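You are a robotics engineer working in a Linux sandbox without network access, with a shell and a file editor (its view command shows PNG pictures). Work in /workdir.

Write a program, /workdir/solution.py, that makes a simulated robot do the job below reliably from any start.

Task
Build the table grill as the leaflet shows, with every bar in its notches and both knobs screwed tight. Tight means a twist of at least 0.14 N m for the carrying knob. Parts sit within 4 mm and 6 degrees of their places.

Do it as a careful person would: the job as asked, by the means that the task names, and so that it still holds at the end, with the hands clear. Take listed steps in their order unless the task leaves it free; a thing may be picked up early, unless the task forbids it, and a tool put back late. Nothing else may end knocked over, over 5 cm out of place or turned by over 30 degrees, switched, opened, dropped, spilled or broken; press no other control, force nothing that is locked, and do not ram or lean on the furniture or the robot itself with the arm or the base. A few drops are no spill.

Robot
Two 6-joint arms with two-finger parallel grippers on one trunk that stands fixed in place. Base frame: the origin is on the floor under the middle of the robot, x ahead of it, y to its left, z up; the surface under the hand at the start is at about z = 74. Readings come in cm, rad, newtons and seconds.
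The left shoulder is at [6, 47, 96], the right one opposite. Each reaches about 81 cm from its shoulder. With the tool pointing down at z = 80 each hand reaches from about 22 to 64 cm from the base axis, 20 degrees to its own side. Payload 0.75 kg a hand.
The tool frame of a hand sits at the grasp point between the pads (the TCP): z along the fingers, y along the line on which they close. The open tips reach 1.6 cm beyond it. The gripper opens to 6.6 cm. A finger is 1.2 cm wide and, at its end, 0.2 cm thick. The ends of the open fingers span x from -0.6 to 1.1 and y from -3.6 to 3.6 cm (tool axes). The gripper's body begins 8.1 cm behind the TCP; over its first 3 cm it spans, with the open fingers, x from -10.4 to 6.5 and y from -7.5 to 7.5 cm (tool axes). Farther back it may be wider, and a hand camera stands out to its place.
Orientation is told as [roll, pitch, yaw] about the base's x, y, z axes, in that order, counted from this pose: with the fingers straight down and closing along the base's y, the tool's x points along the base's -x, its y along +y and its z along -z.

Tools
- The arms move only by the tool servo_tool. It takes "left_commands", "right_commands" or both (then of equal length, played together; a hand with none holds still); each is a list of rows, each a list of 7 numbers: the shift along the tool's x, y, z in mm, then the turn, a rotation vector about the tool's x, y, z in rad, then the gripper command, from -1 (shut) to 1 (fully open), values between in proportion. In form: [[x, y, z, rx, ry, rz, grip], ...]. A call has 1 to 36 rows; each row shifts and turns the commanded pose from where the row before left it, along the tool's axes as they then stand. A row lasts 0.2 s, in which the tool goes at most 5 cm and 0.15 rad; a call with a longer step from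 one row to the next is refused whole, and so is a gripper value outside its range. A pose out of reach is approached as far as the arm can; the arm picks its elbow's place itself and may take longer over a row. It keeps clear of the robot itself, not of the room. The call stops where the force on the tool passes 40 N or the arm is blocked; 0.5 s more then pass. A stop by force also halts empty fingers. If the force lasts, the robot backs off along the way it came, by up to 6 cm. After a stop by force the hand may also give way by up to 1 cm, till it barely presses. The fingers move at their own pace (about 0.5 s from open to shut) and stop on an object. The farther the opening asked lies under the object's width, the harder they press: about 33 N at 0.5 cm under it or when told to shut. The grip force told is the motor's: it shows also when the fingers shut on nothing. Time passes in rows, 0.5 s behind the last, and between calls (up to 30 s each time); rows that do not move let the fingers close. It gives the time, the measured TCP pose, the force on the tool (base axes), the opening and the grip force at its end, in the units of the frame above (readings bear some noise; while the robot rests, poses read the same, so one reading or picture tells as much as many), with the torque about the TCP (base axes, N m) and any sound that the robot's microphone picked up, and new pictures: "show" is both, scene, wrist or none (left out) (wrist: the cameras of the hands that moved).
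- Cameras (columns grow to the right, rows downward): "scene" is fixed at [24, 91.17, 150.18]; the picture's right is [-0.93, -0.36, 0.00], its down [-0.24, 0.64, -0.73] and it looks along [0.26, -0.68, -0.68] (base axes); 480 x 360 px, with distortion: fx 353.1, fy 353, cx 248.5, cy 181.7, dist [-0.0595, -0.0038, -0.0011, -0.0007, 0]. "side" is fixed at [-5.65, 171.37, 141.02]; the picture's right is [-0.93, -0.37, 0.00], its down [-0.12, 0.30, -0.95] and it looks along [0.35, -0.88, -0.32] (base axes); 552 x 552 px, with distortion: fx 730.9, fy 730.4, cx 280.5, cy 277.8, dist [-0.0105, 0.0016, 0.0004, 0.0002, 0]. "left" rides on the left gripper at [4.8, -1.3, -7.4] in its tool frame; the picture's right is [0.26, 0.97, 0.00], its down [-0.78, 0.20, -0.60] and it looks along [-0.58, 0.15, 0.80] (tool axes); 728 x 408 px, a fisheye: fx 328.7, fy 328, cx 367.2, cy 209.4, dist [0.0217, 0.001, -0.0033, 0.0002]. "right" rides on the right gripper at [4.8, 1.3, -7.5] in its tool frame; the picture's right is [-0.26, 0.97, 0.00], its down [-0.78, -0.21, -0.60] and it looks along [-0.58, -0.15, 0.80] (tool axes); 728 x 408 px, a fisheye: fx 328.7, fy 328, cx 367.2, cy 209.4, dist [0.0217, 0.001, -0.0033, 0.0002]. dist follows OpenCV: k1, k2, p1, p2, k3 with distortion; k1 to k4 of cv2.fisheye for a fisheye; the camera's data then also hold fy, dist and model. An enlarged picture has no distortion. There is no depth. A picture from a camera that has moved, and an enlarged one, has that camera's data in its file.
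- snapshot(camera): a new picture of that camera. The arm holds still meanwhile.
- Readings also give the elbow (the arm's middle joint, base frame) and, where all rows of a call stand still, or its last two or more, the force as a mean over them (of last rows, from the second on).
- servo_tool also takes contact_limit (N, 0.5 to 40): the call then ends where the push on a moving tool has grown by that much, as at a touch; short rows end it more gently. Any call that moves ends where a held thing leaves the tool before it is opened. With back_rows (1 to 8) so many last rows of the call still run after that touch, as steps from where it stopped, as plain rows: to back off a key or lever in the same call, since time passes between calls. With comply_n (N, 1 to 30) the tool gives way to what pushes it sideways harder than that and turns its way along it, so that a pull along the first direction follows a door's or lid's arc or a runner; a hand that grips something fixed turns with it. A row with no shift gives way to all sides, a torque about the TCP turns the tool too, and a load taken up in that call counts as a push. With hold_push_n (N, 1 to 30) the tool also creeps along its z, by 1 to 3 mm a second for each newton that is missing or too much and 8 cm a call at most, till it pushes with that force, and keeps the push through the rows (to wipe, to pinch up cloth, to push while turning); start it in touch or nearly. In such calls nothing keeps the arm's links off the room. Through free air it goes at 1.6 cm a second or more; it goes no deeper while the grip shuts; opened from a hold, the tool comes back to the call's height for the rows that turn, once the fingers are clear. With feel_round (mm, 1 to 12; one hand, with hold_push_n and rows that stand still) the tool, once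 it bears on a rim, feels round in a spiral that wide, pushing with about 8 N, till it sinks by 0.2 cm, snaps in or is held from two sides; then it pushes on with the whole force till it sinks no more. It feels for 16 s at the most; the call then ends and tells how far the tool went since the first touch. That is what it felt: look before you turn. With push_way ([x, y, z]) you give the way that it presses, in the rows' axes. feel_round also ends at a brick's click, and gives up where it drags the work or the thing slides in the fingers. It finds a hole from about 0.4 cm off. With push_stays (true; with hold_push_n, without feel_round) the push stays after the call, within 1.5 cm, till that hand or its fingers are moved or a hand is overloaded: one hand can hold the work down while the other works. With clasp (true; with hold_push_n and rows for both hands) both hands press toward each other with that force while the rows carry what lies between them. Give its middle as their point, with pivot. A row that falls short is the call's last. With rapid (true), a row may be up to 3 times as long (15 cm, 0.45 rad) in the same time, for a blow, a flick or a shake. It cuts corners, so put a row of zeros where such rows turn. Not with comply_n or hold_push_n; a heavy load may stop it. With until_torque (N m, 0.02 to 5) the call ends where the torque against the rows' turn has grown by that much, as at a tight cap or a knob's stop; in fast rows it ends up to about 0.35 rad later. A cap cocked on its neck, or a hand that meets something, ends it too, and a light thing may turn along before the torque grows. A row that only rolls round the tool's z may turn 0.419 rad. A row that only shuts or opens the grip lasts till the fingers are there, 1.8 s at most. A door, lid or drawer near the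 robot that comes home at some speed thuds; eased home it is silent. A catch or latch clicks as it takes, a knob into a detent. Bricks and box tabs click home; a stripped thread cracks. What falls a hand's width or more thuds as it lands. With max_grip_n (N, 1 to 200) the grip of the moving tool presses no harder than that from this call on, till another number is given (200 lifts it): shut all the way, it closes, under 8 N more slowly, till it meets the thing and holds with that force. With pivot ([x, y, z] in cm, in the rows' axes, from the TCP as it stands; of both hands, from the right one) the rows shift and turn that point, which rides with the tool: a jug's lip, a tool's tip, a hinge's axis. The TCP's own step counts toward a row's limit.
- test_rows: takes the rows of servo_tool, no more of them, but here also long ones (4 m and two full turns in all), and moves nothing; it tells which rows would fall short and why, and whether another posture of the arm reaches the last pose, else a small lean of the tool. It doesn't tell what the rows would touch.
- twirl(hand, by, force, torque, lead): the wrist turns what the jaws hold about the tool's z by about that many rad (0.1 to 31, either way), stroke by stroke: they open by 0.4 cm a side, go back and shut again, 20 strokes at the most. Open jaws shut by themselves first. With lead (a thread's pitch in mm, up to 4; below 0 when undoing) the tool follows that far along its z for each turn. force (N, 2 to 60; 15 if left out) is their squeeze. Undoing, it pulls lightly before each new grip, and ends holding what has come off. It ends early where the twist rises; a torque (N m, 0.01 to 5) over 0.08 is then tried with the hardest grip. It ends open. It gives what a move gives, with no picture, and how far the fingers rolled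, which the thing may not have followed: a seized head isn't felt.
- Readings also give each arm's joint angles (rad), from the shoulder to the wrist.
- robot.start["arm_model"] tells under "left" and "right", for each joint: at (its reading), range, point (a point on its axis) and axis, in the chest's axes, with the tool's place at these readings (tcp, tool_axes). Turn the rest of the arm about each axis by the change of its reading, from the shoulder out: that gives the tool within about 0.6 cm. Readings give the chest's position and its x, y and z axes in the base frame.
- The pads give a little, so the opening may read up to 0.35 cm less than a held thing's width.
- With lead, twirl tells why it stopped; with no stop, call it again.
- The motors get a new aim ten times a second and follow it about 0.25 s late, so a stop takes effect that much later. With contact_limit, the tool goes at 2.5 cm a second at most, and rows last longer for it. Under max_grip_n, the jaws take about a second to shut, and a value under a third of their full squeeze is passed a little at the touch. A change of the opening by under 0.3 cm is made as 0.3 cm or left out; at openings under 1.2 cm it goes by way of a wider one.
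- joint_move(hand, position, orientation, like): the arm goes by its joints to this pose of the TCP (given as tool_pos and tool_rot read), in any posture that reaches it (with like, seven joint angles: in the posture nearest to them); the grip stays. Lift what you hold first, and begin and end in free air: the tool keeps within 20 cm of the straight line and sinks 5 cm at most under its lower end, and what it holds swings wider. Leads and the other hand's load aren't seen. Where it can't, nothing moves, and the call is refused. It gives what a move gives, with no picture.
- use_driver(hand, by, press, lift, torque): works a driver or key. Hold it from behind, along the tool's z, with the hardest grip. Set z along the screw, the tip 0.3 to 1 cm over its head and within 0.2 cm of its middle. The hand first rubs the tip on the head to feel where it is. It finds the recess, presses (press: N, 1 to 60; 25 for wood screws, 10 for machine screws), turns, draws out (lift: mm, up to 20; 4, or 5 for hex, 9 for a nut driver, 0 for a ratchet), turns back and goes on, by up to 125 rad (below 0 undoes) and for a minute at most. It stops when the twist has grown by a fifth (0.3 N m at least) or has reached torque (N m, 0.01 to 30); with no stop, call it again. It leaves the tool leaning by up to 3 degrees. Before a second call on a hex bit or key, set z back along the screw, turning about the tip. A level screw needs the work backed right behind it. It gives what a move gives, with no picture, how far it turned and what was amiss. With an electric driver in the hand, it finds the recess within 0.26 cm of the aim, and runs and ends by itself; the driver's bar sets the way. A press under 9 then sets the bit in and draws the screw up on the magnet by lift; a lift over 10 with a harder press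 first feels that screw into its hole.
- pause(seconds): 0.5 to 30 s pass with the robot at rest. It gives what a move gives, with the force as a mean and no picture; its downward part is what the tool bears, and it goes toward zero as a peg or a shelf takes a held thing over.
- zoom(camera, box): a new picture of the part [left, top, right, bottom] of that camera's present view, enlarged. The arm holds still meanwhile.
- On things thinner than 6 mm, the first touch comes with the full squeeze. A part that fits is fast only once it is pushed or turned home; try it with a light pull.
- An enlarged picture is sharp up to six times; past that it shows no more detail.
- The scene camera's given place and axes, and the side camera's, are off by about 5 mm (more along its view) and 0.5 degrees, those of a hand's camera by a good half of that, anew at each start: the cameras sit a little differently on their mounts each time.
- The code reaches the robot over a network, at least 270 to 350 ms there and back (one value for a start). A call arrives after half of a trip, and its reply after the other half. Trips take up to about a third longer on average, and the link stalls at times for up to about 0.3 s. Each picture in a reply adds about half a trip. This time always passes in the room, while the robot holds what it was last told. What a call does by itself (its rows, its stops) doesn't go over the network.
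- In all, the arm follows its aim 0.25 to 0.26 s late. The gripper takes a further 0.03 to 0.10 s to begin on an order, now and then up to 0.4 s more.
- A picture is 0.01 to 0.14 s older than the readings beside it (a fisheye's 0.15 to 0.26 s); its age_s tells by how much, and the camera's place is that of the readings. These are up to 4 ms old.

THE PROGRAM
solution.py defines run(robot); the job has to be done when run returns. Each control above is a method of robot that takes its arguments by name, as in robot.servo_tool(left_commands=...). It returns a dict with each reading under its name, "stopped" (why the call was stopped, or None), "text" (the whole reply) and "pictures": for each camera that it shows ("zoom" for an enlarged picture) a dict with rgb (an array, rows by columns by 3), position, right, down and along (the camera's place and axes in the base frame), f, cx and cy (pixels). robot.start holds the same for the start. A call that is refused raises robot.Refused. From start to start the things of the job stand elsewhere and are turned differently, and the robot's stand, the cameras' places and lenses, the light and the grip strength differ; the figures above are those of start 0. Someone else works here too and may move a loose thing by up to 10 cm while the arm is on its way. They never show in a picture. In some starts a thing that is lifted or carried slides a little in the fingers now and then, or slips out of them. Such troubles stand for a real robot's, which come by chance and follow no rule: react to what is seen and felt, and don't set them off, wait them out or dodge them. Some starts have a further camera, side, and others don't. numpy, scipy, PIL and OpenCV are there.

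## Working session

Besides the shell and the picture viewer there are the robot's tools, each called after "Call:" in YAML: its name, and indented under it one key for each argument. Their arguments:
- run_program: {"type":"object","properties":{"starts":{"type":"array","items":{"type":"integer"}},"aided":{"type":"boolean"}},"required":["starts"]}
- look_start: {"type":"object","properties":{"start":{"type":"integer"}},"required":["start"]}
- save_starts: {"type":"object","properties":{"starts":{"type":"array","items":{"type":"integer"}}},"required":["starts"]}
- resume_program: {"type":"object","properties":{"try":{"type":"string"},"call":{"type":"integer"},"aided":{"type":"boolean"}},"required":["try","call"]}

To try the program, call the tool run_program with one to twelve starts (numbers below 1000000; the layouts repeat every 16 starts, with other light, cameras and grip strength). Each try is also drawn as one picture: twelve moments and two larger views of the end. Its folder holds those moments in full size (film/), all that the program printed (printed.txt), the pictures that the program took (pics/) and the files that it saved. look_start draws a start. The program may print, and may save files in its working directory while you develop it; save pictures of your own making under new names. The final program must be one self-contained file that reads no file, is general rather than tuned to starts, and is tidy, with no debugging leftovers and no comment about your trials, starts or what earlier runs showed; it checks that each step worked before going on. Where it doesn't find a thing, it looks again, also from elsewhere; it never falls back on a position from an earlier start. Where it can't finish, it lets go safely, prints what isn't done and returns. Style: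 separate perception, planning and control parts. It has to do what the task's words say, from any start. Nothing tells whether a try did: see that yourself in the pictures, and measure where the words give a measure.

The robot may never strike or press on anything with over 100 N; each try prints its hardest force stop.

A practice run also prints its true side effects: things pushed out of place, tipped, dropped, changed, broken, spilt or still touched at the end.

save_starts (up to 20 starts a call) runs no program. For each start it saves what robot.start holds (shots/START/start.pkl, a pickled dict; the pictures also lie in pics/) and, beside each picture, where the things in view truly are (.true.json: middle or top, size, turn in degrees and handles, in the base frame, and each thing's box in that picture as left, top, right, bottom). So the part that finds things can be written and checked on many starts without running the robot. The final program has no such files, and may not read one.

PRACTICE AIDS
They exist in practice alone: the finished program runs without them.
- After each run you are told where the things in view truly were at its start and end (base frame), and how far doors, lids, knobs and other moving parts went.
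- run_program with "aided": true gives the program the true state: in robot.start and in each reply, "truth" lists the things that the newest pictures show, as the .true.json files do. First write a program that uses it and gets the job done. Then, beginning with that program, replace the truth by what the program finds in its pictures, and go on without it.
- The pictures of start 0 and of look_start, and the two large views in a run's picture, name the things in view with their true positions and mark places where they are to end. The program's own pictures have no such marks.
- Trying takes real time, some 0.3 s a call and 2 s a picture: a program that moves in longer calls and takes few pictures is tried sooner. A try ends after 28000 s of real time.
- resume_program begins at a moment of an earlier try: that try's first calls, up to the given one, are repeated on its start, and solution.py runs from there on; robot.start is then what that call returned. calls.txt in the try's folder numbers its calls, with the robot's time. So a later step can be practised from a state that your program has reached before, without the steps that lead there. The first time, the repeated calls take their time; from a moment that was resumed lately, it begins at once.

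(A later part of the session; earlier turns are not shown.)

```bash
cd /workdir/dev; cat src/40_detect.py src/60_plan.py
```

```text
# ======================================================================================
# Perception: finding things by their colours on a map of the table
# ======================================================================================

CELL = 0.35
MAP_X, MAP_Y = np.arange(14, 84, CELL), np.arange(-78, 76, CELL)

# Ranges of log(red / green), log(blue / green) and log(green), counted from the table's own.
COLOURS = {
    "table": ((-0.08, 0.07), (-0.08, 0.07), (-1.2, 9)),
    "dark": ((0.06, 0.27), (0.02, 0.22), (-9, -0.45)),
    "steel": ((0.07, 0.40), (-0.03, 0.22), (-1.0, 9)),
    "white": ((0.07, 0.27), (0.02, 0.22), (-0.3, 9)),
    "wood": ((0.09, 0.65), (-0.48, 0.03), (-1.2, 9)),
    "blue": ((-9, 0.1), (0.22, 9), (-9, 9)),
    "red": ((0.62, 9), (-0.55, 0.15), (-9, 9)),
    "brass": ((0.1, 9), (-9, -0.45), (-9, 9)),
}
COLOUR_OF = {"brick": "wood", "cup": "brass", "gutter": "steel", "frame": "red", "bearer": "steel", "bar": "blue",
             "back plate": "steel", "knob": "wood"}

# What the larger things look like from above: colour, height and rectangles (x0, x1, y0, y1).
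PATCHES = {
    "firebox": [(colour, 3.2, [(-12.4, 12.4, -7, 8.4), (-2, 2, -11, -7)]) for colour in ("dark", "other")],
    "leaflet": [("white", 2.0, [(-21, 21, 1, 7)])],
    "rack": [("other", 0.5, [(-4.5, 4.5, -19.4, 2.1)]), ("wood", 2.2, [(-2.8, 2.8, -18.7, 2.1)]),
             ("red", 4.5, [(-6, 6, -4.8, 0.5)])],
}


def patches(kind, rest):
    if kind in PATCHES:
        return PATCHES[kind]
    corners = apply(rest, shape_of(kind).corners)
    (x0, y0, _), (x1, y1, top) = corners.min(0), corners.max(0)
    trim = 0.3 if kind in ("cup", "knob") else 0.1
    return [(COLOUR_OF[kind], 0.85 * top, [(x0 + trim, x1 - trim, y0 + trim, y1 - trim)])]


def stencil(rectangles, yaw):
    """Weights that add up to one over the turned rectangles and to minus one in a band round them."""
    half = int((np.hypot(*np.abs(rectangles).reshape(-1, 2, 2).max((0, 2))) + 2) / CELL)
    x, y = np.mgrid[-half:half + 1, -half:half + 1] * CELL
    u, v = math.cos(yaw) * x + math.sin(yaw) * y, math.cos(yaw) * y - math.sin(yaw) * x
    outside = np.min([np.maximum(np.maximum(x0 - u, u - x1), np.maximum(y0 - v, v - y1))
                      for x0, x1, y0, y1 in rectangles], 0)
    inner, band = np.clip(0.5 - outside / CELL, 0, 1), np.clip(1.5 - np.abs(outside - 0.95) / CELL, 0, 1)
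    return (inner / inner.sum() - 0.7 * band / band.sum()).astype("f4")


class Chart:
    """Some views laid over the table, with all that is already known painted out of them."""
    GRAIN = 4

    def __init__(self, views, table=None):
        self.views, self.known, self.ends, self.open, self.hues = views, [], [], [], []
        for view in views:
            pixels = np.stack(np.meshgrid(*[np.arange(self.GRAIN / 2, n, self.GRAIN) - 0.5 for n in view.size]), -1)
            rays = view.rays(pixels.reshape(-1, 2))
            ends = view.eye + rays * ((view.eye[2] - TABLE) / np.maximum(-rays[:, 2], 0.2))[:, None]
            shown = view.shows(ends) & ~STAND.hides(view.eye, ends) & (rays[:, 2] < -0.2)
            self.ends.append(ends)
            glare = cv2.resize((view.rgb[..., 1] > 243).astype("f4"), pixels.shape[1::-1], interpolation=cv2.INTER_AREA)
            self.open.append(cv2.erode(shown.reshape(glare.shape).astype("f4"), np.ones((5, 5))) * (1 - 0.7 * glare))
            logs = np.log(cv2.GaussianBlur(view.rgb.astype("f4"), (0, 0), 0.8) + 8)
            hues = logs - logs[..., 1:2] * np.float32([1, 0, 1])
            self.hues.append(hues[..., [0, 2, 1]])
        for side in SHOULDERS:
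            self.count_from_table([i for i, view in enumerate(views) if view.side == side])
        self.table = self.outline() if table is None else table

    def count_from_table(self, indices):
        """Takes the table's green, as this camera sees it, for the zero of the hues."""
        if indices:
            half = self.GRAIN // 2
            hues = np.concatenate([self.hues[i][half::self.GRAIN, half::self.GRAIN][self.open[i] > 0.5] for i in indices])
            green = hues[(hues[:, 0] + 0.6 * hues[:, 1] < -0.1) & (hues[:, 0] < 0) & (hues[:, 2] > 4.3)]
            for i in indices:
                self.hues[i] = self.hues[i] - (np.median(green, 0) if len(green) else np.float32([-0.15, -0.12, 5.3]))

    def paint_out(self, thing):
        self.known.append(thing)
        back = inv(thing.T)
        for view, ends, mask in zip(self.views, self.ends, self.open):
            mask[thing.shape.hides(apply(back, view.eye), apply(back, ends), 0.25).reshape(mask.shape)] = 0

    def evidence(self, colour, height):
        """For each cell at this height, from 1 where it has the colour to -1 where it has not."""
        if colour == "other":
            return -self.evidence("table", height)
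        cells = np.stack(np.meshgrid(MAP_X, MAP_Y, [TABLE + height], indexing="ij"), -1)[:, :, 0].astype("f4")
        low, high = np.float32(COLOURS[colour]).T
        total, weights = 0.0, 0.03
        for view, hues, mask in zip(self.views, self.hues, self.open):
            at = view.pixels(cells).astype("f4")
            seen = cv2.remap(hues, at, None, cv2.INTER_LINEAR)
            match = np.clip(0.5 + np.minimum(seen - low, high - seen) / np.float32([0.05, 0.05, 0.3]), 0, 1).prod(2)
            steep = (view.eye[2] - TABLE - height) / np.linalg.norm(cells - view.eye, axis=2)
            weight = cv2.remap(mask, (at + 0.5) / self.GRAIN - 0.5, None, cv2.INTER_NEAREST) * steep ** 4
            total, weights = total + weight * (2 * match - 1), weights + weight
        return (total / weights).astype("f4")

    def candidates(self, kind, rest, count):
        """The poses, with their scores, at which the map looks most like this kind of thing."""
        layers = [(np.where(self.table > 1.2, self.evidence(colour, height), np.float32(-1)), rectangles)
                  for colour, height, rectangles in patches(kind, rest)]
        radius = shape_of(kind).radius
        yaws = np.arange(0, np.pi if rest is UPRIGHT and kind not in PATCHES else 2 * np.pi, min(0.4, 0.6 / radius))
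        best, turn = np.full(layers[0][0].shape, -9, "f4"), np.zeros(layers[0][0].shape)
        for yaw in yaws:
            score = sum(cv2.filter2D(layer, -1, stencil(rectangles, yaw), borderType=cv2.BORDER_CONSTANT)
                        for layer, rectangles in layers) / (1.7 * len(layers))
            best, turn = np.maximum(best, score), np.where(score > best, yaw, turn)
        i, j = np.nonzero(best == ndimage.maximum_filter(best, 7))
        return [(best[i[n], j[n]], upright(MAP_X[i[n]], MAP_Y[j[n]], turn[i[n], j[n]]) @ rest)
                for n in np.argsort(-best[i, j])[:count]]

    def measure(self, shape, T, slack):
        """Fits a shape to the two views that show most of it; returns the better fit."""
        points = apply(T, shape.points[::1 + len(shape.points) // 60])
        worth = [view.shows(points, self.known).mean() ** 2 / np.linalg.norm(view.eye - points.mean(0)) for view in self.views]
        fits = [fit(shape, T, resting_freedom(shape, T, slack), [self.views[i]], self.known) for i in np.argsort(worth)[-2:]]
        return max(fits, key=lambda seen: seen.share * min(1.0, seen.count / 40))

    def find(self, kind, count, rests=(UPRIGHT,), load=(), slack=0.5, last=None):
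        """Up to count things of a kind that rest on the table in one of these ways.

        The load is what each bears, as things in its own frame.  One that has been seen before is
        sought at and round the place where it was last.
        """
        shape = shape_of(kind)
        if load:
            shape = Shape(shape.solids + [solid.moved(part.T) for part in load for solid in part.shape.solids], 0.6)
        guesses = [(score, T @ upright(0, 0, flip, 0), rest) for rest in rests for score, T in self.candidates(kind, rest, count + 4)
                   for flip in (0, np.pi)[:1 + (kind == "firebox")] if score > (0.2 if kind in PATCHES else 0.35)]
        if last:
            guesses = [(0.6, last.T, UPRIGHT)] + [(score, T, rest) for score, T, rest in guesses
                                                  if np.linalg.norm((T - last.T)[:3, 3]) < 13 and T[:3, 0] @ last.T[:3, 0] > 0.5]
        rated, found = [], []
        for score, T, rest in guesses:
            seen = self.measure(shape, T, slack)
            if seen.share > 0.4:
                rating = score + seen.share * (1 + 2 * (kind in PATCHES)) - 0.1 * (rest is not UPRIGHT)
                rated.append((rating, laid_down(seen.T, rest)))
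        for rating, T in sorted(rated, key=lambda pair: -pair[0]):
            thing = Thing(kind, T)
            if len(found) < count and rating > 0.85 and not any(overlap(thing, other) for other in self.known):
                self.enter(thing, load)
                found.append(thing)
        return found

    def enter(self, thing, load):
        for new in [thing] + [replace(part, T=thing.T @ part.T, carrier=thing) for part in load]:
            self.paint_out(new)

    def find_carrier(self, kind, before):
        """The firebox, the rack or the leaflet, with all that it bore among the things known before."""
        old = next((thing for thing in before if thing.kind == kind), None)
        if old is None:
            self.find(kind, 1, load=[Thing(*slot) for slot in RACK_SLOTS if kind == "rack"], slack=1.0)
            return
        load = [replace(part, T=inv(old.T) @ part.T) for part in before if part.carrier is old]
        if not self.find(kind, 1, load=load, slack=1.0, last=old):
            self.enter(Thing(kind, old.T), load)

    def find_lodged(self, kind):
        """A part that has dropped into a vacant slot of the rack or onto a vacant seat."""
        places = {"rack": [T for slot_kind, T in RACK_SLOTS if slot_kind == kind], "firebox": dict(STEPS)[kind]}
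        shape, best, lodged = shape_of(kind), 0.5, None
        for carrier in self.known:
            for place in places.get(carrier.kind, ()):
                if not any(overlap(Thing(kind, carrier.T @ place), other) for other in self.known if other.kind == kind):
                    seen = self.measure(shape, carrier.T @ place, 0.5)
                    if seen.share > best and seen.count > 30:
                        best, lodged = seen.share, Thing(kind, seen.T, carrier)
                        if carrier.kind == "firebox" and seated(lodged, carrier.T @ place):
                            lodged.seat = place
        if lodged:
            self.paint_out(lodged)

    def missing(self, kind):
        return len(dict(STEPS)[kind]) - sum(thing.kind == kind for thing in self.known)

    def take_stock(self, before, fallen):
        """Finds all things anew; parts of the fallen kinds, and missing ones, need not stand upright."""
        for kind in ("firebox", "leaflet", "rack"):
            self.find_carrier(kind, before)
        kinds = sorted(dict(STEPS), key=lambda kind: kind == "gutter")
        for kind in kinds:
            if self.missing(kind) and kind not in PLATES:
                self.find(kind, self.missing(kind), [UPRIGHT] + FALLEN[kind] * (kind in fallen))
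        for kind in kinds:
            if self.missing(kind):
                self.find(kind, self.missing(kind), FALLEN[kind])
            if self.missing(kind):
                self.find_lodged(kind)
        return self.known

    def outline(self):
        """For each cell, how far it lies inside the table's outline."""
        labels = ndimage.label(ndimage.binary_opening(self.evidence("table", 0.0) > 0.1, iterations=2))[0]
        sizes = np.bincount(labels.ravel())
        cells = np.argwhere((labels > 0) & (sizes[labels] >= 0.1 * sizes[1:].max()))
        outline = cv2.fillConvexPoly(np.zeros(labels.shape, "u1"), cv2.convexHull(cells[:, ::-1].astype("i4")), 1)
        return ndimage.distance_transform_edt(np.pad(outline, 1))[1:-1, 1:-1] * CELL


def overlap(thing, other):
    """Whether a good part of a thing lies within another's bounds."""
    X = apply(inv(other.T) @ thing.T, thing.shape.points)
    return other.kind != "firebox" and ((X > other.shape.low - 0.1) & (X < other.shape.high + 0.1)).all(1).mean() > 0.15


def resting_freedom(shape, T, slack):
    """A resting thing may be off in the table's plane; the camera's error adds a little in the rest."""
    return freedom([slack, slack, 0.15], [0.005, 0.005, slack / max(shape.radius, 5.0)], pose(T[:3, :3].T, shape.centre))


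def laid_down(T, rest, z=TABLE):
    """The nearest pose in which a thing rests in the given way."""
    flat = T @ inv(rest)
    return upright(flat[0, 3], flat[1, 3], yaw_of(flat), z) @ rest


# ======================================================================================
# Planning: grips.  Costs are arrays over [arm, grip, symmetry of the thing].
# ======================================================================================

SIDES = list(SHOULDERS)
NEVER, RELAY = 1e3, 4.0
PLAY_TO_TAKE, PLAY_TO_LEAVE = 1.2, 1.0

# For each kind: its width between the pads, and the spots (along, height) for the fingertips.
PINCHES = {
    "brick": (5.2, [(0, 1.3), (1.5, 1.3), (3.0, 1.3)]),
    "cup": (3.2, [(0, 1.7)]),
    "gutter": (2.2, [(0, 0.7), (2.0, 0.7), (4.0, 0.7), (8.0, 0.7)]),
    "frame": (0.4, [(0, 6.0), (1.8, 6.0), (3.6, 5.7), (5.8, 5.7)]),
    "bearer": (0.4, [(0, 1.6), (3.6, 0.8), (7.2, 0.8)]),
    "bar": (1.8, [(0, 0.9), (2.0, 0.9), (3.5, 0.9), (6.3, 0.9)]),
    "back plate": (0.26, [(0, 9.2), (3.0, 9.2), (6.0, 9.2)]),
    "knob": (3.0, [(0, 2.6)]),
}
# The firebox is held by its walls: their widths, their middles, and the spots along them.
HANDLES = [(1.5, upright(s * 11.85, 0, np.pi / 2, 0), [(0, 3.3), (2.2, 3.3), (4.2, 3.3)]) for s in (-1, 1)] + [
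    (1.92, upright(0, 7.66, 0, 0), [(0, 3.3), (4.0, 3.3), (8.0, 3.3)]), (0.3, upright(0, -6.85, 0, 0), [(3.6, 3.3), (9.0, 3.3)])]


class Grips:
    """The ways to hold a kind of thing, as poses of the tool in the thing's frame."""

    def __init__(self, kind):
        handles = HANDLES if kind == "firebox" else [(PINCHES[kind][0], UPRIGHT, PINCHES[kind][1])]
        order = 1 if kind == "firebox" else 16 if kind in ROUND else 2
        tilts = np.radians(np.arange(-60 if kind == "firebox" else 0, 61, 10))
        point = np.zeros(3) if kind == "knob" else FINGERTIP
        rows = []
        for (width, frame, spots), tilt, flip in itertools.product(handles, tilts, (0, np.pi)):
            R = about(1, tilt) @ FINGERS_DOWN @ about(2, flip)
            for along, height in {(s * along, height) for along, height in spots for s in (-1, 1)}:
                rows.append((frame @ pose(R, (along, 0, height) - R @ point), width, tilt, along))
        poses, self.width, tilt, along = map(np.array, zip(*rows))
        self.kind, self.vertical = kind, tilt == 0
        self.turns = np.array([pose(about(2, k * 2 * np.pi / order)) for k in range(order)])
        self.poses = self.turns @ poses[:, None]
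        self.cost = 0.5 * (tilt / 0.6) ** 2 + (kind != "firebox") * (along / 5.0) ** 2
        itself = Obstacles([Thing(kind, upright(60, 0, z=2 * TABLE))])
        self.cost[itself.clearance(self.balls(upright(60, 0, z=2 * TABLE), 0.1, 0.0))[:, 0] < 0] = NEVER

    def balls(self, T, play, doubt=0.02):
        """The open hand in every grip on a thing at T, swollen by the doubt far from the fingertips."""
        balls = np.array([hand_balls(round(width + play, 1)) for width in self.width])[:, None]
        tools = T @ self.poses
        X = balls[..., :3] @ tools[..., :3, :3].swapaxes(-1, -2) + tools[..., None, :3, 3]
        radii = balls[..., 3:] + doubt * (FINGERTIP[2] - balls[..., 2:3])
        return np.concatenate([X, np.broadcast_to(radii, X.shape[:-1] + (1,))], -1)

    def crowding(self, T, obstacles, play):
        room = obstacles.clearance(self.balls(T, play), 1.2)
        return np.where(room > 0.1, 0.15 / np.maximum(room, 0.1), NEVER)

    def strain(self, T, least=0.04):
        """How near to their limits the arms come, in the grips and above them; T may be a stack of poses."""
        tools = T[..., None, None, :, :] @ self.poses
        room = np.stack([np.minimum(*(joint_room(joints_for(side, shifted(tools, lift * UP))) for lift in (0, 4.5)))
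                         for side in SIDES], -3)
        return np.where(room > least, 0.15 / np.maximum(room, least), NEVER)

    def to_take(self, T, obstacles):
        return self.cost[:, None] + self.strain(T) + self.crowding(T, obstacles, PLAY_TO_TAKE)

    def to_leave(self, T, obstacles, seated):
        return self.strain(T) + self.crowding(T, obstacles, PLAY_TO_LEAVE) + self.awkward(seated)

    def awkward(self, seated):
        """A knob is screwed on with the tool along its axis."""
        return NEVER * (seated and self.kind == "knob") * ~self.vertical[:, None]


grips_of = lru_cache(None)(Grips)


# ======================================================================================
# Planning: which part goes where
# ======================================================================================

@dataclass
class Transfer:
    """One arm takes a part in a grip and leaves it, turned by a symmetry, at a goal, which may be a seat."""
    part: Thing
    side: str
    row: int
    grip: np.ndarray
    origin: np.ndarray
    goal: np.ndarray
    turn: np.ndarray
    seat: np.ndarray = None
    setbacks: int = 0


def transfer(part, take, leave, goal, seat=None):
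    """The best transfer for the given costs of taking and of leaving."""
    grips = grips_of(part.kind)
    arm, row = np.unravel_index((take.min(-1) + leave.min(-1)).argmin(), take.shape[:2])
    first, last = take[arm, row].argmin(), leave[arm, row].argmin()
    turn = grips.turns[last] @ inv(grips.turns[first])
    return Transfer(part, SIDES[arm], row, grips.poses[row, first], part.T, goal, turn, seat)


def pair_costs(kind, takes, leaves):
    """For [part, seat]: the cost of one transfer, and the cost when a part may also be handed on."""
    takes, leaves = np.min(takes, -1), np.min(leaves, -1)
    direct = (takes[:, None] + leaves[None]).min((-1, -2))
    relayed = RELAY + takes.min((-1, -2))[:, None] + leaves.min((-1, -2))[None]
    return direct, direct if kind in PLATES else np.minimum(direct, relayed)


def cells(X):
    return np.rint((np.asarray(X)[..., :2] - (MAP_X[0], MAP_Y[0])) / CELL).astype("i4")


def distance_map(things):
    """For each cell of the table, how far it lies from the nearest of these things."""
    free = np.ones((len(MAP_X), len(MAP_Y)), "u1")
    for thing in things:
        cv2.fillConvexPoly(free, cv2.convexHull(cells(apply(thing.T, thing.shape.corners))[:, ::-1].copy()), 0)
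    return ndimage.distance_transform_edt(free) * CELL


def room_on(distances, kind, T, below=99.0):
    """The least value of a map under a thing, or under its lowest part; T may be a stack of poses."""
    points = shape_of(kind).points
    points = points[points[:, 2] < below]
    points = points[::1 + len(points) // 150]
    i, j = np.moveaxis(cells(points @ T[..., :3, :3].swapaxes(-1, -2) + T[..., None, :3, 3]), -1, 0)
    return distances[np.clip(i, 0, len(MAP_X) - 1), np.clip(j, 0, len(MAP_Y) - 1)].min(-1)


class Bench:
    """What is known of the table and of the things on it, and the plans that follow from it."""

    def __init__(self, things, table):
        self.things, self.table = things, table

    @property
    def firebox(self):
        return self.all("firebox")[0]

    def all(self, kind):
        return [thing for thing in self.things if thing.kind == kind]

    def but(self, *left_out):
        return [thing for thing in self.things if thing not in left_out]

    def occupant(self, seat):
        return next((thing for thing in self.things if thing.seat is seat), None)

    def loose(self, kind):
        return [thing for thing in self.all(kind) if thing.seat is None]

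    def vacant(self, kind):
        """The numbers of the seats that still wait for this kind of part."""
        return [n for n, seat in enumerate(dict(STEPS)[kind]) if not self.occupant(seat)]

    def slack_knobs(self):
        return [knob for knob in self.all("knob") if knob.seat is not None and not knob.tight]

    def progress(self):
        return sum((thing.seat is not None) + thing.tight for thing in self.things)

    def undone(self):
        """What is still to be done, in words."""
        return ([f"{len(self.vacant(kind))} x {kind} not in place" for kind, _ in STEPS if self.vacant(kind)]
                + ["a knob not tight" for _ in self.slack_knobs()])

    def move(self, thing, T):
        """Puts a thing, with all that it carries, at a new pose."""
        change = T @ inv(thing.T)
        for other in self.things:
            if other is thing or other.carrier is thing:
                other.T = change @ other.T

    def taking(self, part):
        return grips_of(part.kind).to_take(part.T, Obstacles(self.but(part)))

    def grip_to_turn(self, knob):
        """The arm that best turns a seated knob, and its grip."""
        plan = transfer(knob, self.taking(knob) + grips_of("knob").awkward(True), self.taking(knob), knob.T)
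        return plan.side, plan.grip

    def next_transfer(self, kind, seats):
        """The transfer that best brings a step forward; a seated part may be moved on to a farther seat."""
        grips, parts = grips_of(kind), self.all(kind)
        if not self.loose(kind):
            raise Trouble(f"a {kind} is missing")
        takes = [self.taking(part) for part in parts]
        goals = [self.firebox.T @ seat for seat in seats]
        leaves = [grips.to_leave(goal, Obstacles(self.but(self.occupant(seat))), True) for goal, seat in zip(goals, seats)]
        direct, costs = pair_costs(kind, takes, leaves)
        stays = np.array([[part.seat is seat for seat in seats] for part in parts])
        pairs = [(i, j) for i, j in zip(*linear_sum_assignment(np.where(stays, -1.0, costs))) if not self.occupant(seats[j])]
        for i, j in sorted(pairs, key=lambda pair: (direct[pair] >= NEVER, -leaves[pair[1]].min())):
            if direct[i, j] < NEVER:
                return transfer(parts[i], takes[i], leaves[j], goals[j], seats[j])
            plan = self.to_spot(parts[i], leaves[j]) if costs[i, j] < NEVER else None
            if plan:
                return plan
        raise Trouble(f"no arm can bring a {kind} to its place")

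    def to_spot(self, part, onward=None, ghosts=()):
        """A transfer to a free spot of the table, from which the part can go on at the given costs."""
        grips, things = grips_of(part.kind), self.but(part) + list(ghosts)
        yaws = [0.0] if part.kind in ROUND else np.arange(6) * np.pi / 6
        spots = np.array([upright(*spot) for spot in itertools.product(range(22, 62, 2), range(-50, 51, 2), yaws)])
        room = room_on(np.minimum(self.table, distance_map(things)), part.kind, spots)
        spots, room = spots[room > 2.0], room[room > 2.0]
        take, obstacles = self.taking(part), Obstacles(things)
        onward = grips.cost[:, None] + (np.zeros(take.shape) if onward is None else onward)

        def both_ways(leave, again):
            return (take.min(-1) + leave.min(-1)).min((-1, -2)) + (again.min(-1) + onward.min(-1)).min((-1, -2))

        strain = grips.strain(spots, 0.1)
        rough = both_ways(strain, strain) + 2 / np.minimum(room, 5) + 0.01 * np.linalg.norm(spots[:, :3, 3] - part.middle, axis=1)
        best, plan = NEVER, None
        for n in np.argsort(rough)[:60]:
            if rough[n] < best:
                leave = strain[n] + grips.crowding(spots[n], obstacles, PLAY_TO_TAKE)
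                cost = rough[n] + both_ways(leave, leave) - both_ways(strain[n], strain[n])
                if cost < best:
                    best, plan = cost, transfer(part, take, leave, spots[n])
        return plan
```

```bash
cd /workdir/dev; cat src/50_paths.py src/55_views.py src/62_drag.py
```

```text
# ======================================================================================
# Planning: clearance, ways through free air, and viewpoints
# ======================================================================================

@dataclass
class Rig:
    """An arm as an obstacle: its opening, and points of what it holds in the tool's frame."""
    side: str
    gap: float = WIDE_OPEN
    load: np.ndarray = field(default_factory=lambda: np.zeros((0, 3)))

    def balls(self, q):
        held = apply(tool_pose(self.side, q), self.load)
        return np.r_[arm_balls(self.side, q, self.gap), np.c_[held, np.zeros(len(held))]]


def ball_gaps(balls, others):
    """How far each of the balls lies from the nearest of the others."""
    return (cdist(balls[:, :3], others[:, :3]) - others[:, 3]).min(1) - balls[:, 3]


class Obstacles:
    """The table, the robot's stand, some things, and balls that stand for the other arm."""

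    def __init__(self, things, balls=()):
        self.bodies = [(thing.shape, inv(thing.T), thing.middle) for thing in things] + [(STAND, UPRIGHT, STAND.centre)]
        self.balls = np.reshape(balls, (-1, 4))

    def clearance(self, balls, enough=3.0):
        """The least distance of a set of balls from anything, as far as it is under enough; or of each of many sets."""
        X, radii = balls[..., :3].reshape(-1, 3), balls[..., 3].ravel()
        gaps = np.minimum(enough, X[:, 2] - radii - TABLE)
        low, high = X.min(0) - radii.max() - enough, X.max(0) + radii.max() + enough
        for body, back, centre in self.bodies:
            if (centre + body.radius > low).all() and (centre - body.radius < high).all():
                local = X @ back[:3, :3].T + back[:3, 3]
                near = np.flatnonzero(np.maximum(body.low - local, local - body.high).max(1) - radii < gaps)
                if len(near):
                    gaps[near] = np.minimum(gaps[near], body.distance(local[near]) - radii[near])
        if len(self.balls):
            gaps = np.minimum(gaps, ball_gaps(balls.reshape(-1, 4), self.balls) - 1.0)
        return gaps.reshape(balls.shape[:-1]).min(-1)


def straight(side, A, B, step=1.0):
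    """The postures along the straight way of the tool from A to B."""
    turn = rotvec(A[:3, :3].T @ B[:3, :3])
    n = 1 + int(max(np.linalg.norm(B[:3, 3] - A[:3, 3]), 20 * np.linalg.norm(turn)) / step)
    return [joints_for(side, pose(A[:3, :3] @ rot(t * turn), A[:3, 3] + t * (B[:3, 3] - A[:3, 3])))
            for t in np.linspace(0, 1, n + 1)]


def sweep(a, b):
    """About how far the hand goes between two postures."""
    return float(np.linalg.norm((b - a) * [55, 55, 45, 20, 22, 12]))


def route(rig, start, goal, obstacles, margin=2.0):
    """A list of postures from start to goal that keeps clear of the obstacles, or None."""
    @lru_cache(None)
    def room(*q):
        return obstacles.clearance(rig.balls(np.array(q)), margin + 0.2)

    def free(a, b, widening=0.15):
        """A way may begin and end nearer to things than the margin, if it soon gets clear of them."""
        length = sweep(a, b)
        return all(room(*(a + t * (b - a))) >= min(margin, room(*a) - 0.15 + widening * t * length,
                                                   room(*b) - 0.15 + widening * (1 - t) * length)
                   for t in sorted(np.linspace(0, 1, 3 + int(length / 2))[1:-1], key=lambda t: abs(t - 0.5)))

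    def raised(q):
        """The posture itself, and the ones above it that a free way leads to."""
        T, ways = tool_pose(rig.side, q), [[q]]
        inward = unit((SHOULDERS[rig.side] - T[:3, 3]) * [1, 1, 0])
        for height in (4, 9, 15, 22):
            for back in (0, 3, 7):
                above = joints_for(rig.side, shifted(T, height * UP + back * inward))
                if joint_room(above) > 0 and room(*above) > min(margin, room(*q)) - 0.15 and free(ways[-1][-1], above, 0):
                    ways.append(ways[-1] + [above])
                    break
        return ways

    if free(start, goal):
        return [start, goal]
    pairs = sorted(itertools.product(raised(start), raised(goal)), key=lambda pair: len(pair[0]) + len(pair[1]))
    for up, down in pairs[1:]:
        if free(up[-1], down[-1]):
            return up + down[::-1]
    rng = np.random.default_rng(0)
    for attempt in range(150):
        up, down = pairs[rng.integers(len(pairs))]
        via = (up[-1] + down[-1]) / 2 + rng.normal(size=6) * [0.3, 0.3, 0.3, 0.3, 0.3, 0.6] * (0.5 + attempt / 75) - [0, 0.3, 0, 0, 0, 0]
        if joint_room(via) > 0 and room(*via) > margin and free(up[-1], via) and free(via, down[-1]):
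            return up + [via] + down[::-1]
    return None


def filled(way):
    """A way of postures with more of them in between."""
    return [a + t * (b - a) for a, b in zip(way, way[1:]) for t in np.linspace(0, 1, 12)]


def aimed(side, mount, eye, target, rolls=24):
    """The postures in which the camera is at the eye and sees the target between the open fingers."""
    ray = mount[:3, :3] @ unit([0.03 if side == "right" else -0.03, 0.1, 1.0])
    sight = unit(np.subtract(target, eye))
    R = rot(unit(np.cross(ray, sight)) * math.acos(np.clip(ray @ sight, -1, 1)))
    turns = [rot(sight * roll) @ R for roll in np.arange(rolls) * 2 * np.pi / rolls]
    postures = [joints_for(side, pose(R, eye - R @ mount[:3, 3])) for R in turns]
    return [q for q in postures if joint_room(q) > 0.08]


def bearing(azimuth, elevation):
    return np.array([math.cos(azimuth) * math.cos(elevation), math.sin(azimuth) * math.cos(elevation), math.sin(elevation)])


def information(thing, side, q, mount, gap, balls, others):
    """What the edges that a hand's camera would see of a thing tell about its pose."""
    tool, shape = tool_pose(side, q), thing.shape
    camera = inv(thing.T) @ tool @ mount
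    index = shape.visible(camera[:3, 3])
    x, y, z = apply(inv(camera), shape.points[index]).T
    index = index[(np.abs(x) < 1.2 * z) & (np.abs(y) < 0.6 * z)]
    index = index[in_sight(apply(thing.T, shape.points[index]), tool, mount, gap, balls, others)]
    rays = shape.points[index] - camera[:3, 3]
    normals = unit(np.cross(rays, shape.directions[index])) / np.linalg.norm(rays, axis=1, keepdims=True)
    J = np.c_[normals, np.cross(shape.points[index], normals)] / 0.008
    return J.T @ J


def viewpoints(side, mount, target, obstacles):
    """Free postures from which a hand's camera looks at a point."""
    for azimuth, elevation, distance in itertools.product(np.arange(0, 6.2, 0.35), (0.25, 0.5, 0.75, 1.05), (22, 30)):
        eye = target + distance * bearing(azimuth, elevation)
        if np.linalg.norm(eye - SHOULDERS[side]) < 70:
            natural = sorted(aimed(side, mount, eye, target, 16), key=lambda q: abs(q[3]) + abs(q[5]))
            yield from itertools.islice((q for q in natural[:4] if obstacles.clearance(arm_balls(side, q, WIDE_OPEN)) > 2.5), 1)


def best_viewpoint(watcher, worker, part, bench, obstacles):
    """The posture from which one arm best measures the part that the other holds over the grill."""
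    balls, things = arm_balls(worker.side, worker.q, worker.gap), bench.but(part)
    known = np.diag([10.0] * 3 + [400.0] * 3) + 0.3 * information(
        part, worker.side, worker.q, worker.calibration.mount, round(worker.gap, 1), (), things)
    corners = list(itertools.product(*np.c_[part.shape.low, part.shape.high]))
    marks = apply(bench.firebox.T, bench.firebox.shape.points[::12])
    mount = watcher.calibration.mount

    def doubt(q):
        total = known + information(part, watcher.side, q, mount, WIDE_OPEN, balls, things)
        shown = in_sight(marks, tool_pose(watcher.side, q), mount, WIDE_OPEN, balls, [part]).mean()
        return Fit(part.T, covariance=inv(total)).error_at(corners) / (0.2 + shown) * (1 + sweep(watcher.q, q) / 200)

    postures = list(viewpoints(watcher.side, mount, part.middle - UP, obstacles))
    if obstacles.clearance(arm_balls(watcher.side, watcher.q, WIDE_OPEN)) > 2.0:
        postures.append(watcher.q)
    if not postures:
        raise Trouble(f"there is no place from which to watch the {part.kind}")
    return min(postures, key=doubt)


def window(arm, part):
    """The part of an arm's picture that shows a part and enough of the grill round it."""
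    x, y, z = apply(inv(arm.T @ arm.calibration.mount) @ part.T, part.shape.corners).T
    radius = np.hypot(x, y) + 1e-6
    pixels = np.c_[x, y] * (arm.focal * np.arctan2(radius, z) / radius)[:, None] + arm.picture_size / 2
    middle = (pixels.min(0) + pixels.max(0)) / 2
    half = np.minimum(np.maximum(np.ptp(pixels, axis=0) / 2 + 25, 140), arm.picture_size / 2)
    middle = np.clip(middle, half, arm.picture_size - half)
    return np.r_[middle - half, middle + half]


def lookout(side, T, obstacles):
    """The posture from which the open hand looks at what it is going to grip at T."""
    inward = np.cross(UP, unit(SHOULDERS[side] - T[:3, 3]))
    for (back, up), lean in itertools.product(((8, 3), (8, 6), (10, 0), (4, 6), (12, 6), (4, 3), (0, 4.4)), (0.0, 0.25)):
        R = rot(lean * inward) @ T[:3, :3]
        q = joints_for(side, pose(R, T[:3, 3] + up * UP - back * R[:, 2]))
        if joint_room(q) > 0.02 and obstacles.clearance(arm_balls(side, q, WIDE_OPEN)) > 1.0:
            return q
    raise Trouble("there is no room to look before gripping")


# ======================================================================================
# Planning: where the firebox is to stand so that the arms reach all its seats, and how
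# both hands drag it there
# ======================================================================================

@dataclass
class Drag:
    """The poses that the firebox passes, and each hand's row among its grips."""
    path: np.ndarray
    rows: dict


@lru_cache(None)
def seat_crowding():
    """For each kind and seat, what the grill built so far adds to the cost of each grip."""
    F = upright(100, 0)
    built, costs = [Thing("firebox", F)], {}
    for kind, seats in STEPS:
        grips, new = grips_of(kind), [Thing(kind, F @ seat) for seat in seats]
        built += new
        costs[kind] = [grips.crowding(part.T, Obstacles([thing for thing in built if thing is not part]), PLAY_TO_LEAVE)
                       + grips.awkward(True) for part in new]
    return costs


def seat_costs(kind, poses):
    """The costs of leaving a part, by [pose of the firebox, seat], with some reach to spare."""
    return np.stack([grips_of(kind).strain(poses @ seat, 0.12) + crowding
                     for seat, crowding in zip(dict(STEPS)[kind], seat_crowding()[kind])], 1)


def building_costs(bench, poses):
    """For each pose of the firebox, what all the transfers would cost."""
    total, kinds = np.zeros(len(poses)), ["firebox"] + [kind for kind, _ in STEPS]
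    for kind in sorted(kinds[1:], key=lambda kind: kind not in PLATES):
        later = Obstacles([thing for thing in bench.things if thing.kind not in kinds[:kinds.index(kind) + 1]])
        takes = [grips_of(kind).to_take(part.T, later) for part in bench.loose(kind)]
        takes = [take if take.min() < NEVER else 0 * take for take in takes]
        alive = np.flatnonzero(total < NEVER)
        for n, leaves in zip(alive, seat_costs(kind, poses[alive])[:, bench.vacant(kind)] if takes else ()):
            costs = pair_costs(kind, takes, leaves)[1]
            total[n] += costs[linear_sum_assignment(costs)].sum()
    return total


def drag_paths(A, B):
    """Some ways over the table from one pose to another: straight, or bowed, and turning early or late."""
    a, b, turn = A[:2, 3], B[:2, 3], wrap(yaw_of(B) - yaw_of(A))
    steps = np.linspace(0, 1, 3 + int(max(np.linalg.norm(b - a), 14 * abs(turn)) / 1.5))
    for bow, power in itertools.product(((0, 0), (0, 3), (-3, 0), (0, -3), (0, 6)), (1.0, 2.5, 0.5)):
        yield np.array([upright(*(a + t * (b - a) + 4 * t * (1 - t) * np.array(bow)), yaw_of(A) + turn * t ** power) for t in steps])


def handles_for(path, obstacles):
    """The rows of two grips, far enough apart, in which the hands can take the firebox along a path."""
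    grips = grips_of("firebox")
    costs = (grips.cost[:, None] + grips.strain(path, 0.1).max(0))[..., 0]
    if costs.min(1).max() < NEVER:
        costs += np.max([grips.crowding(T, obstacles, PLAY_TO_TAKE)[:, 0] for T in path[[0, len(path) // 2, -1]]], 0)
        tips = grips.poses[:, 0, :3, 3]
        apart = np.linalg.norm(tips[:, None] - tips, axis=2)
        costs = costs[0, :, None] + costs[1] + 0.1 * np.maximum(24 - apart, 0) + 0.3 * np.linalg.norm(
            tips[:, None, :2] + tips[:, :2], axis=2) / 2 + NEVER * (apart < 15)
        for rows in itertools.islice(zip(*np.unravel_index(np.argsort(costs, axis=None), costs.shape)), 40):
            left, right = ([arm_balls(side, joints_for(side, T @ grips.poses[row, 0]), 3.0) for T in path[::3]]
                           for side, row in zip(SIDES, rows))
            if costs[rows] < NEVER and all(ball_gaps(a, b).min() > 3.0 for a, b in zip(left, right)):
                return dict(zip(SIDES, rows))
    return None


def too_near(distances, path):
    room = room_on(distances, "firebox", path)
    return room.min() < min(1.5, room[0] - 0.1)


def plan_drag(bench):
    """The drag that makes the building easiest, or None where the firebox had best stay."""
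    start = laid_down(bench.firebox.T, UPRIGHT)
    loose = [thing for thing in bench.things if thing.kind in PINCHES and thing.carrier is None]
    fixed = [thing for thing in bench.but(bench.firebox, *loose) if thing.carrier is not bench.firebox]
    free = np.minimum(MAP_X[:, None] - STAND.high[0], distance_map(fixed))
    distances = [distance_map([thing]) for thing in loose]
    poses = np.array([upright(x, y, yaw_of(start) + turn) for x, y, turn in itertools.product(
        range(28, 52, 2), range(-14, 13, 2), np.radians(np.arange(-104, 105, 8)))])
    poses = poses[(room_on(free, "firebox", poses) > 2.0) & (room_on(bench.table, "firebox", poses, 1.0) > 2.5)]
    efforts = [3.0 + 0.05 * np.linalg.norm(T[:3, 3] - start[:3, 3]) + abs(wrap(yaw_of(T) - yaw_of(start))) for T in poses]
    costs = building_costs(bench, poses) + efforts + 2.0 * (room_on(bench.table, "firebox", poses) < 0.5)
    least = costs + sum(RELAY * (room_on(distance, "firebox", poses) < 1.5) for distance in distances)
    best, plan = building_costs(bench, start[None])[0], None
    for n in np.argsort(least)[:200]:
        for path in drag_paths(start, poses[n]) if least[n] < min(best, NEVER) else ():
            in_the_way = [thing for thing, distance in zip(loose, distances) if too_near(distance, path)]
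            cost = costs[n] + RELAY * len(in_the_way)
            if cost < best and not too_near(free, path) and room_on(bench.table, "firebox", path, 1.0).min() > 2.5:
                rows = handles_for(path, Obstacles(bench.but(bench.firebox, *in_the_way)))
                if rows:
                    best, plan = cost, Drag(path, rows)
    return plan


def next_errand(bench, path):
    """A transfer that is due before the building: of a part that lies in the firebox's way, or will be out of reach."""
    kinds = [kind for kind, _ in STEPS]
    grill = [Thing("firebox", path[-1])] + [Thing(kind, path[-1] @ seat) for kind, seats in STEPS for seat in seats]
    ghosts = grill + [Thing("firebox", T) for T in path[:-1:2]]
    for kind in ("knob", "cup", "gutter", "brick", "bar"):
        parts, leaves = bench.loose(kind), seat_costs(kind, path[-1:])[0, bench.vacant(kind)]
        if not parts:
            continue
        built = ["firebox"] + kinds[:kinds.index(kind) + 1]
        by_then = Obstacles([thing for thing in grill if thing.kind in built] + [thing for thing in bench.things if thing.kind not in built])
        blocking = [part.carrier is None and too_near(distance_map([part]), path) for part in parts]
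        takes = [bench.taking(part) if blocks else grips_of(kind).to_take(part.T, by_then) for part, blocks in zip(parts, blocking)]
        direct, costs = pair_costs(kind, takes, leaves)
        for i, j in zip(*linear_sum_assignment(np.where(np.c_[blocking], costs.clip(RELAY), costs))):
            if blocking[i] or takes[i].min() >= NEVER or (kind in ROUND and direct[i, j] >= NEVER):
                plan = bench.to_spot(parts[i], leaves[j], ghosts) or (blocking[i] and bench.to_spot(parts[i], None, ghosts))
                if plan:
                    return plan
    return None
```

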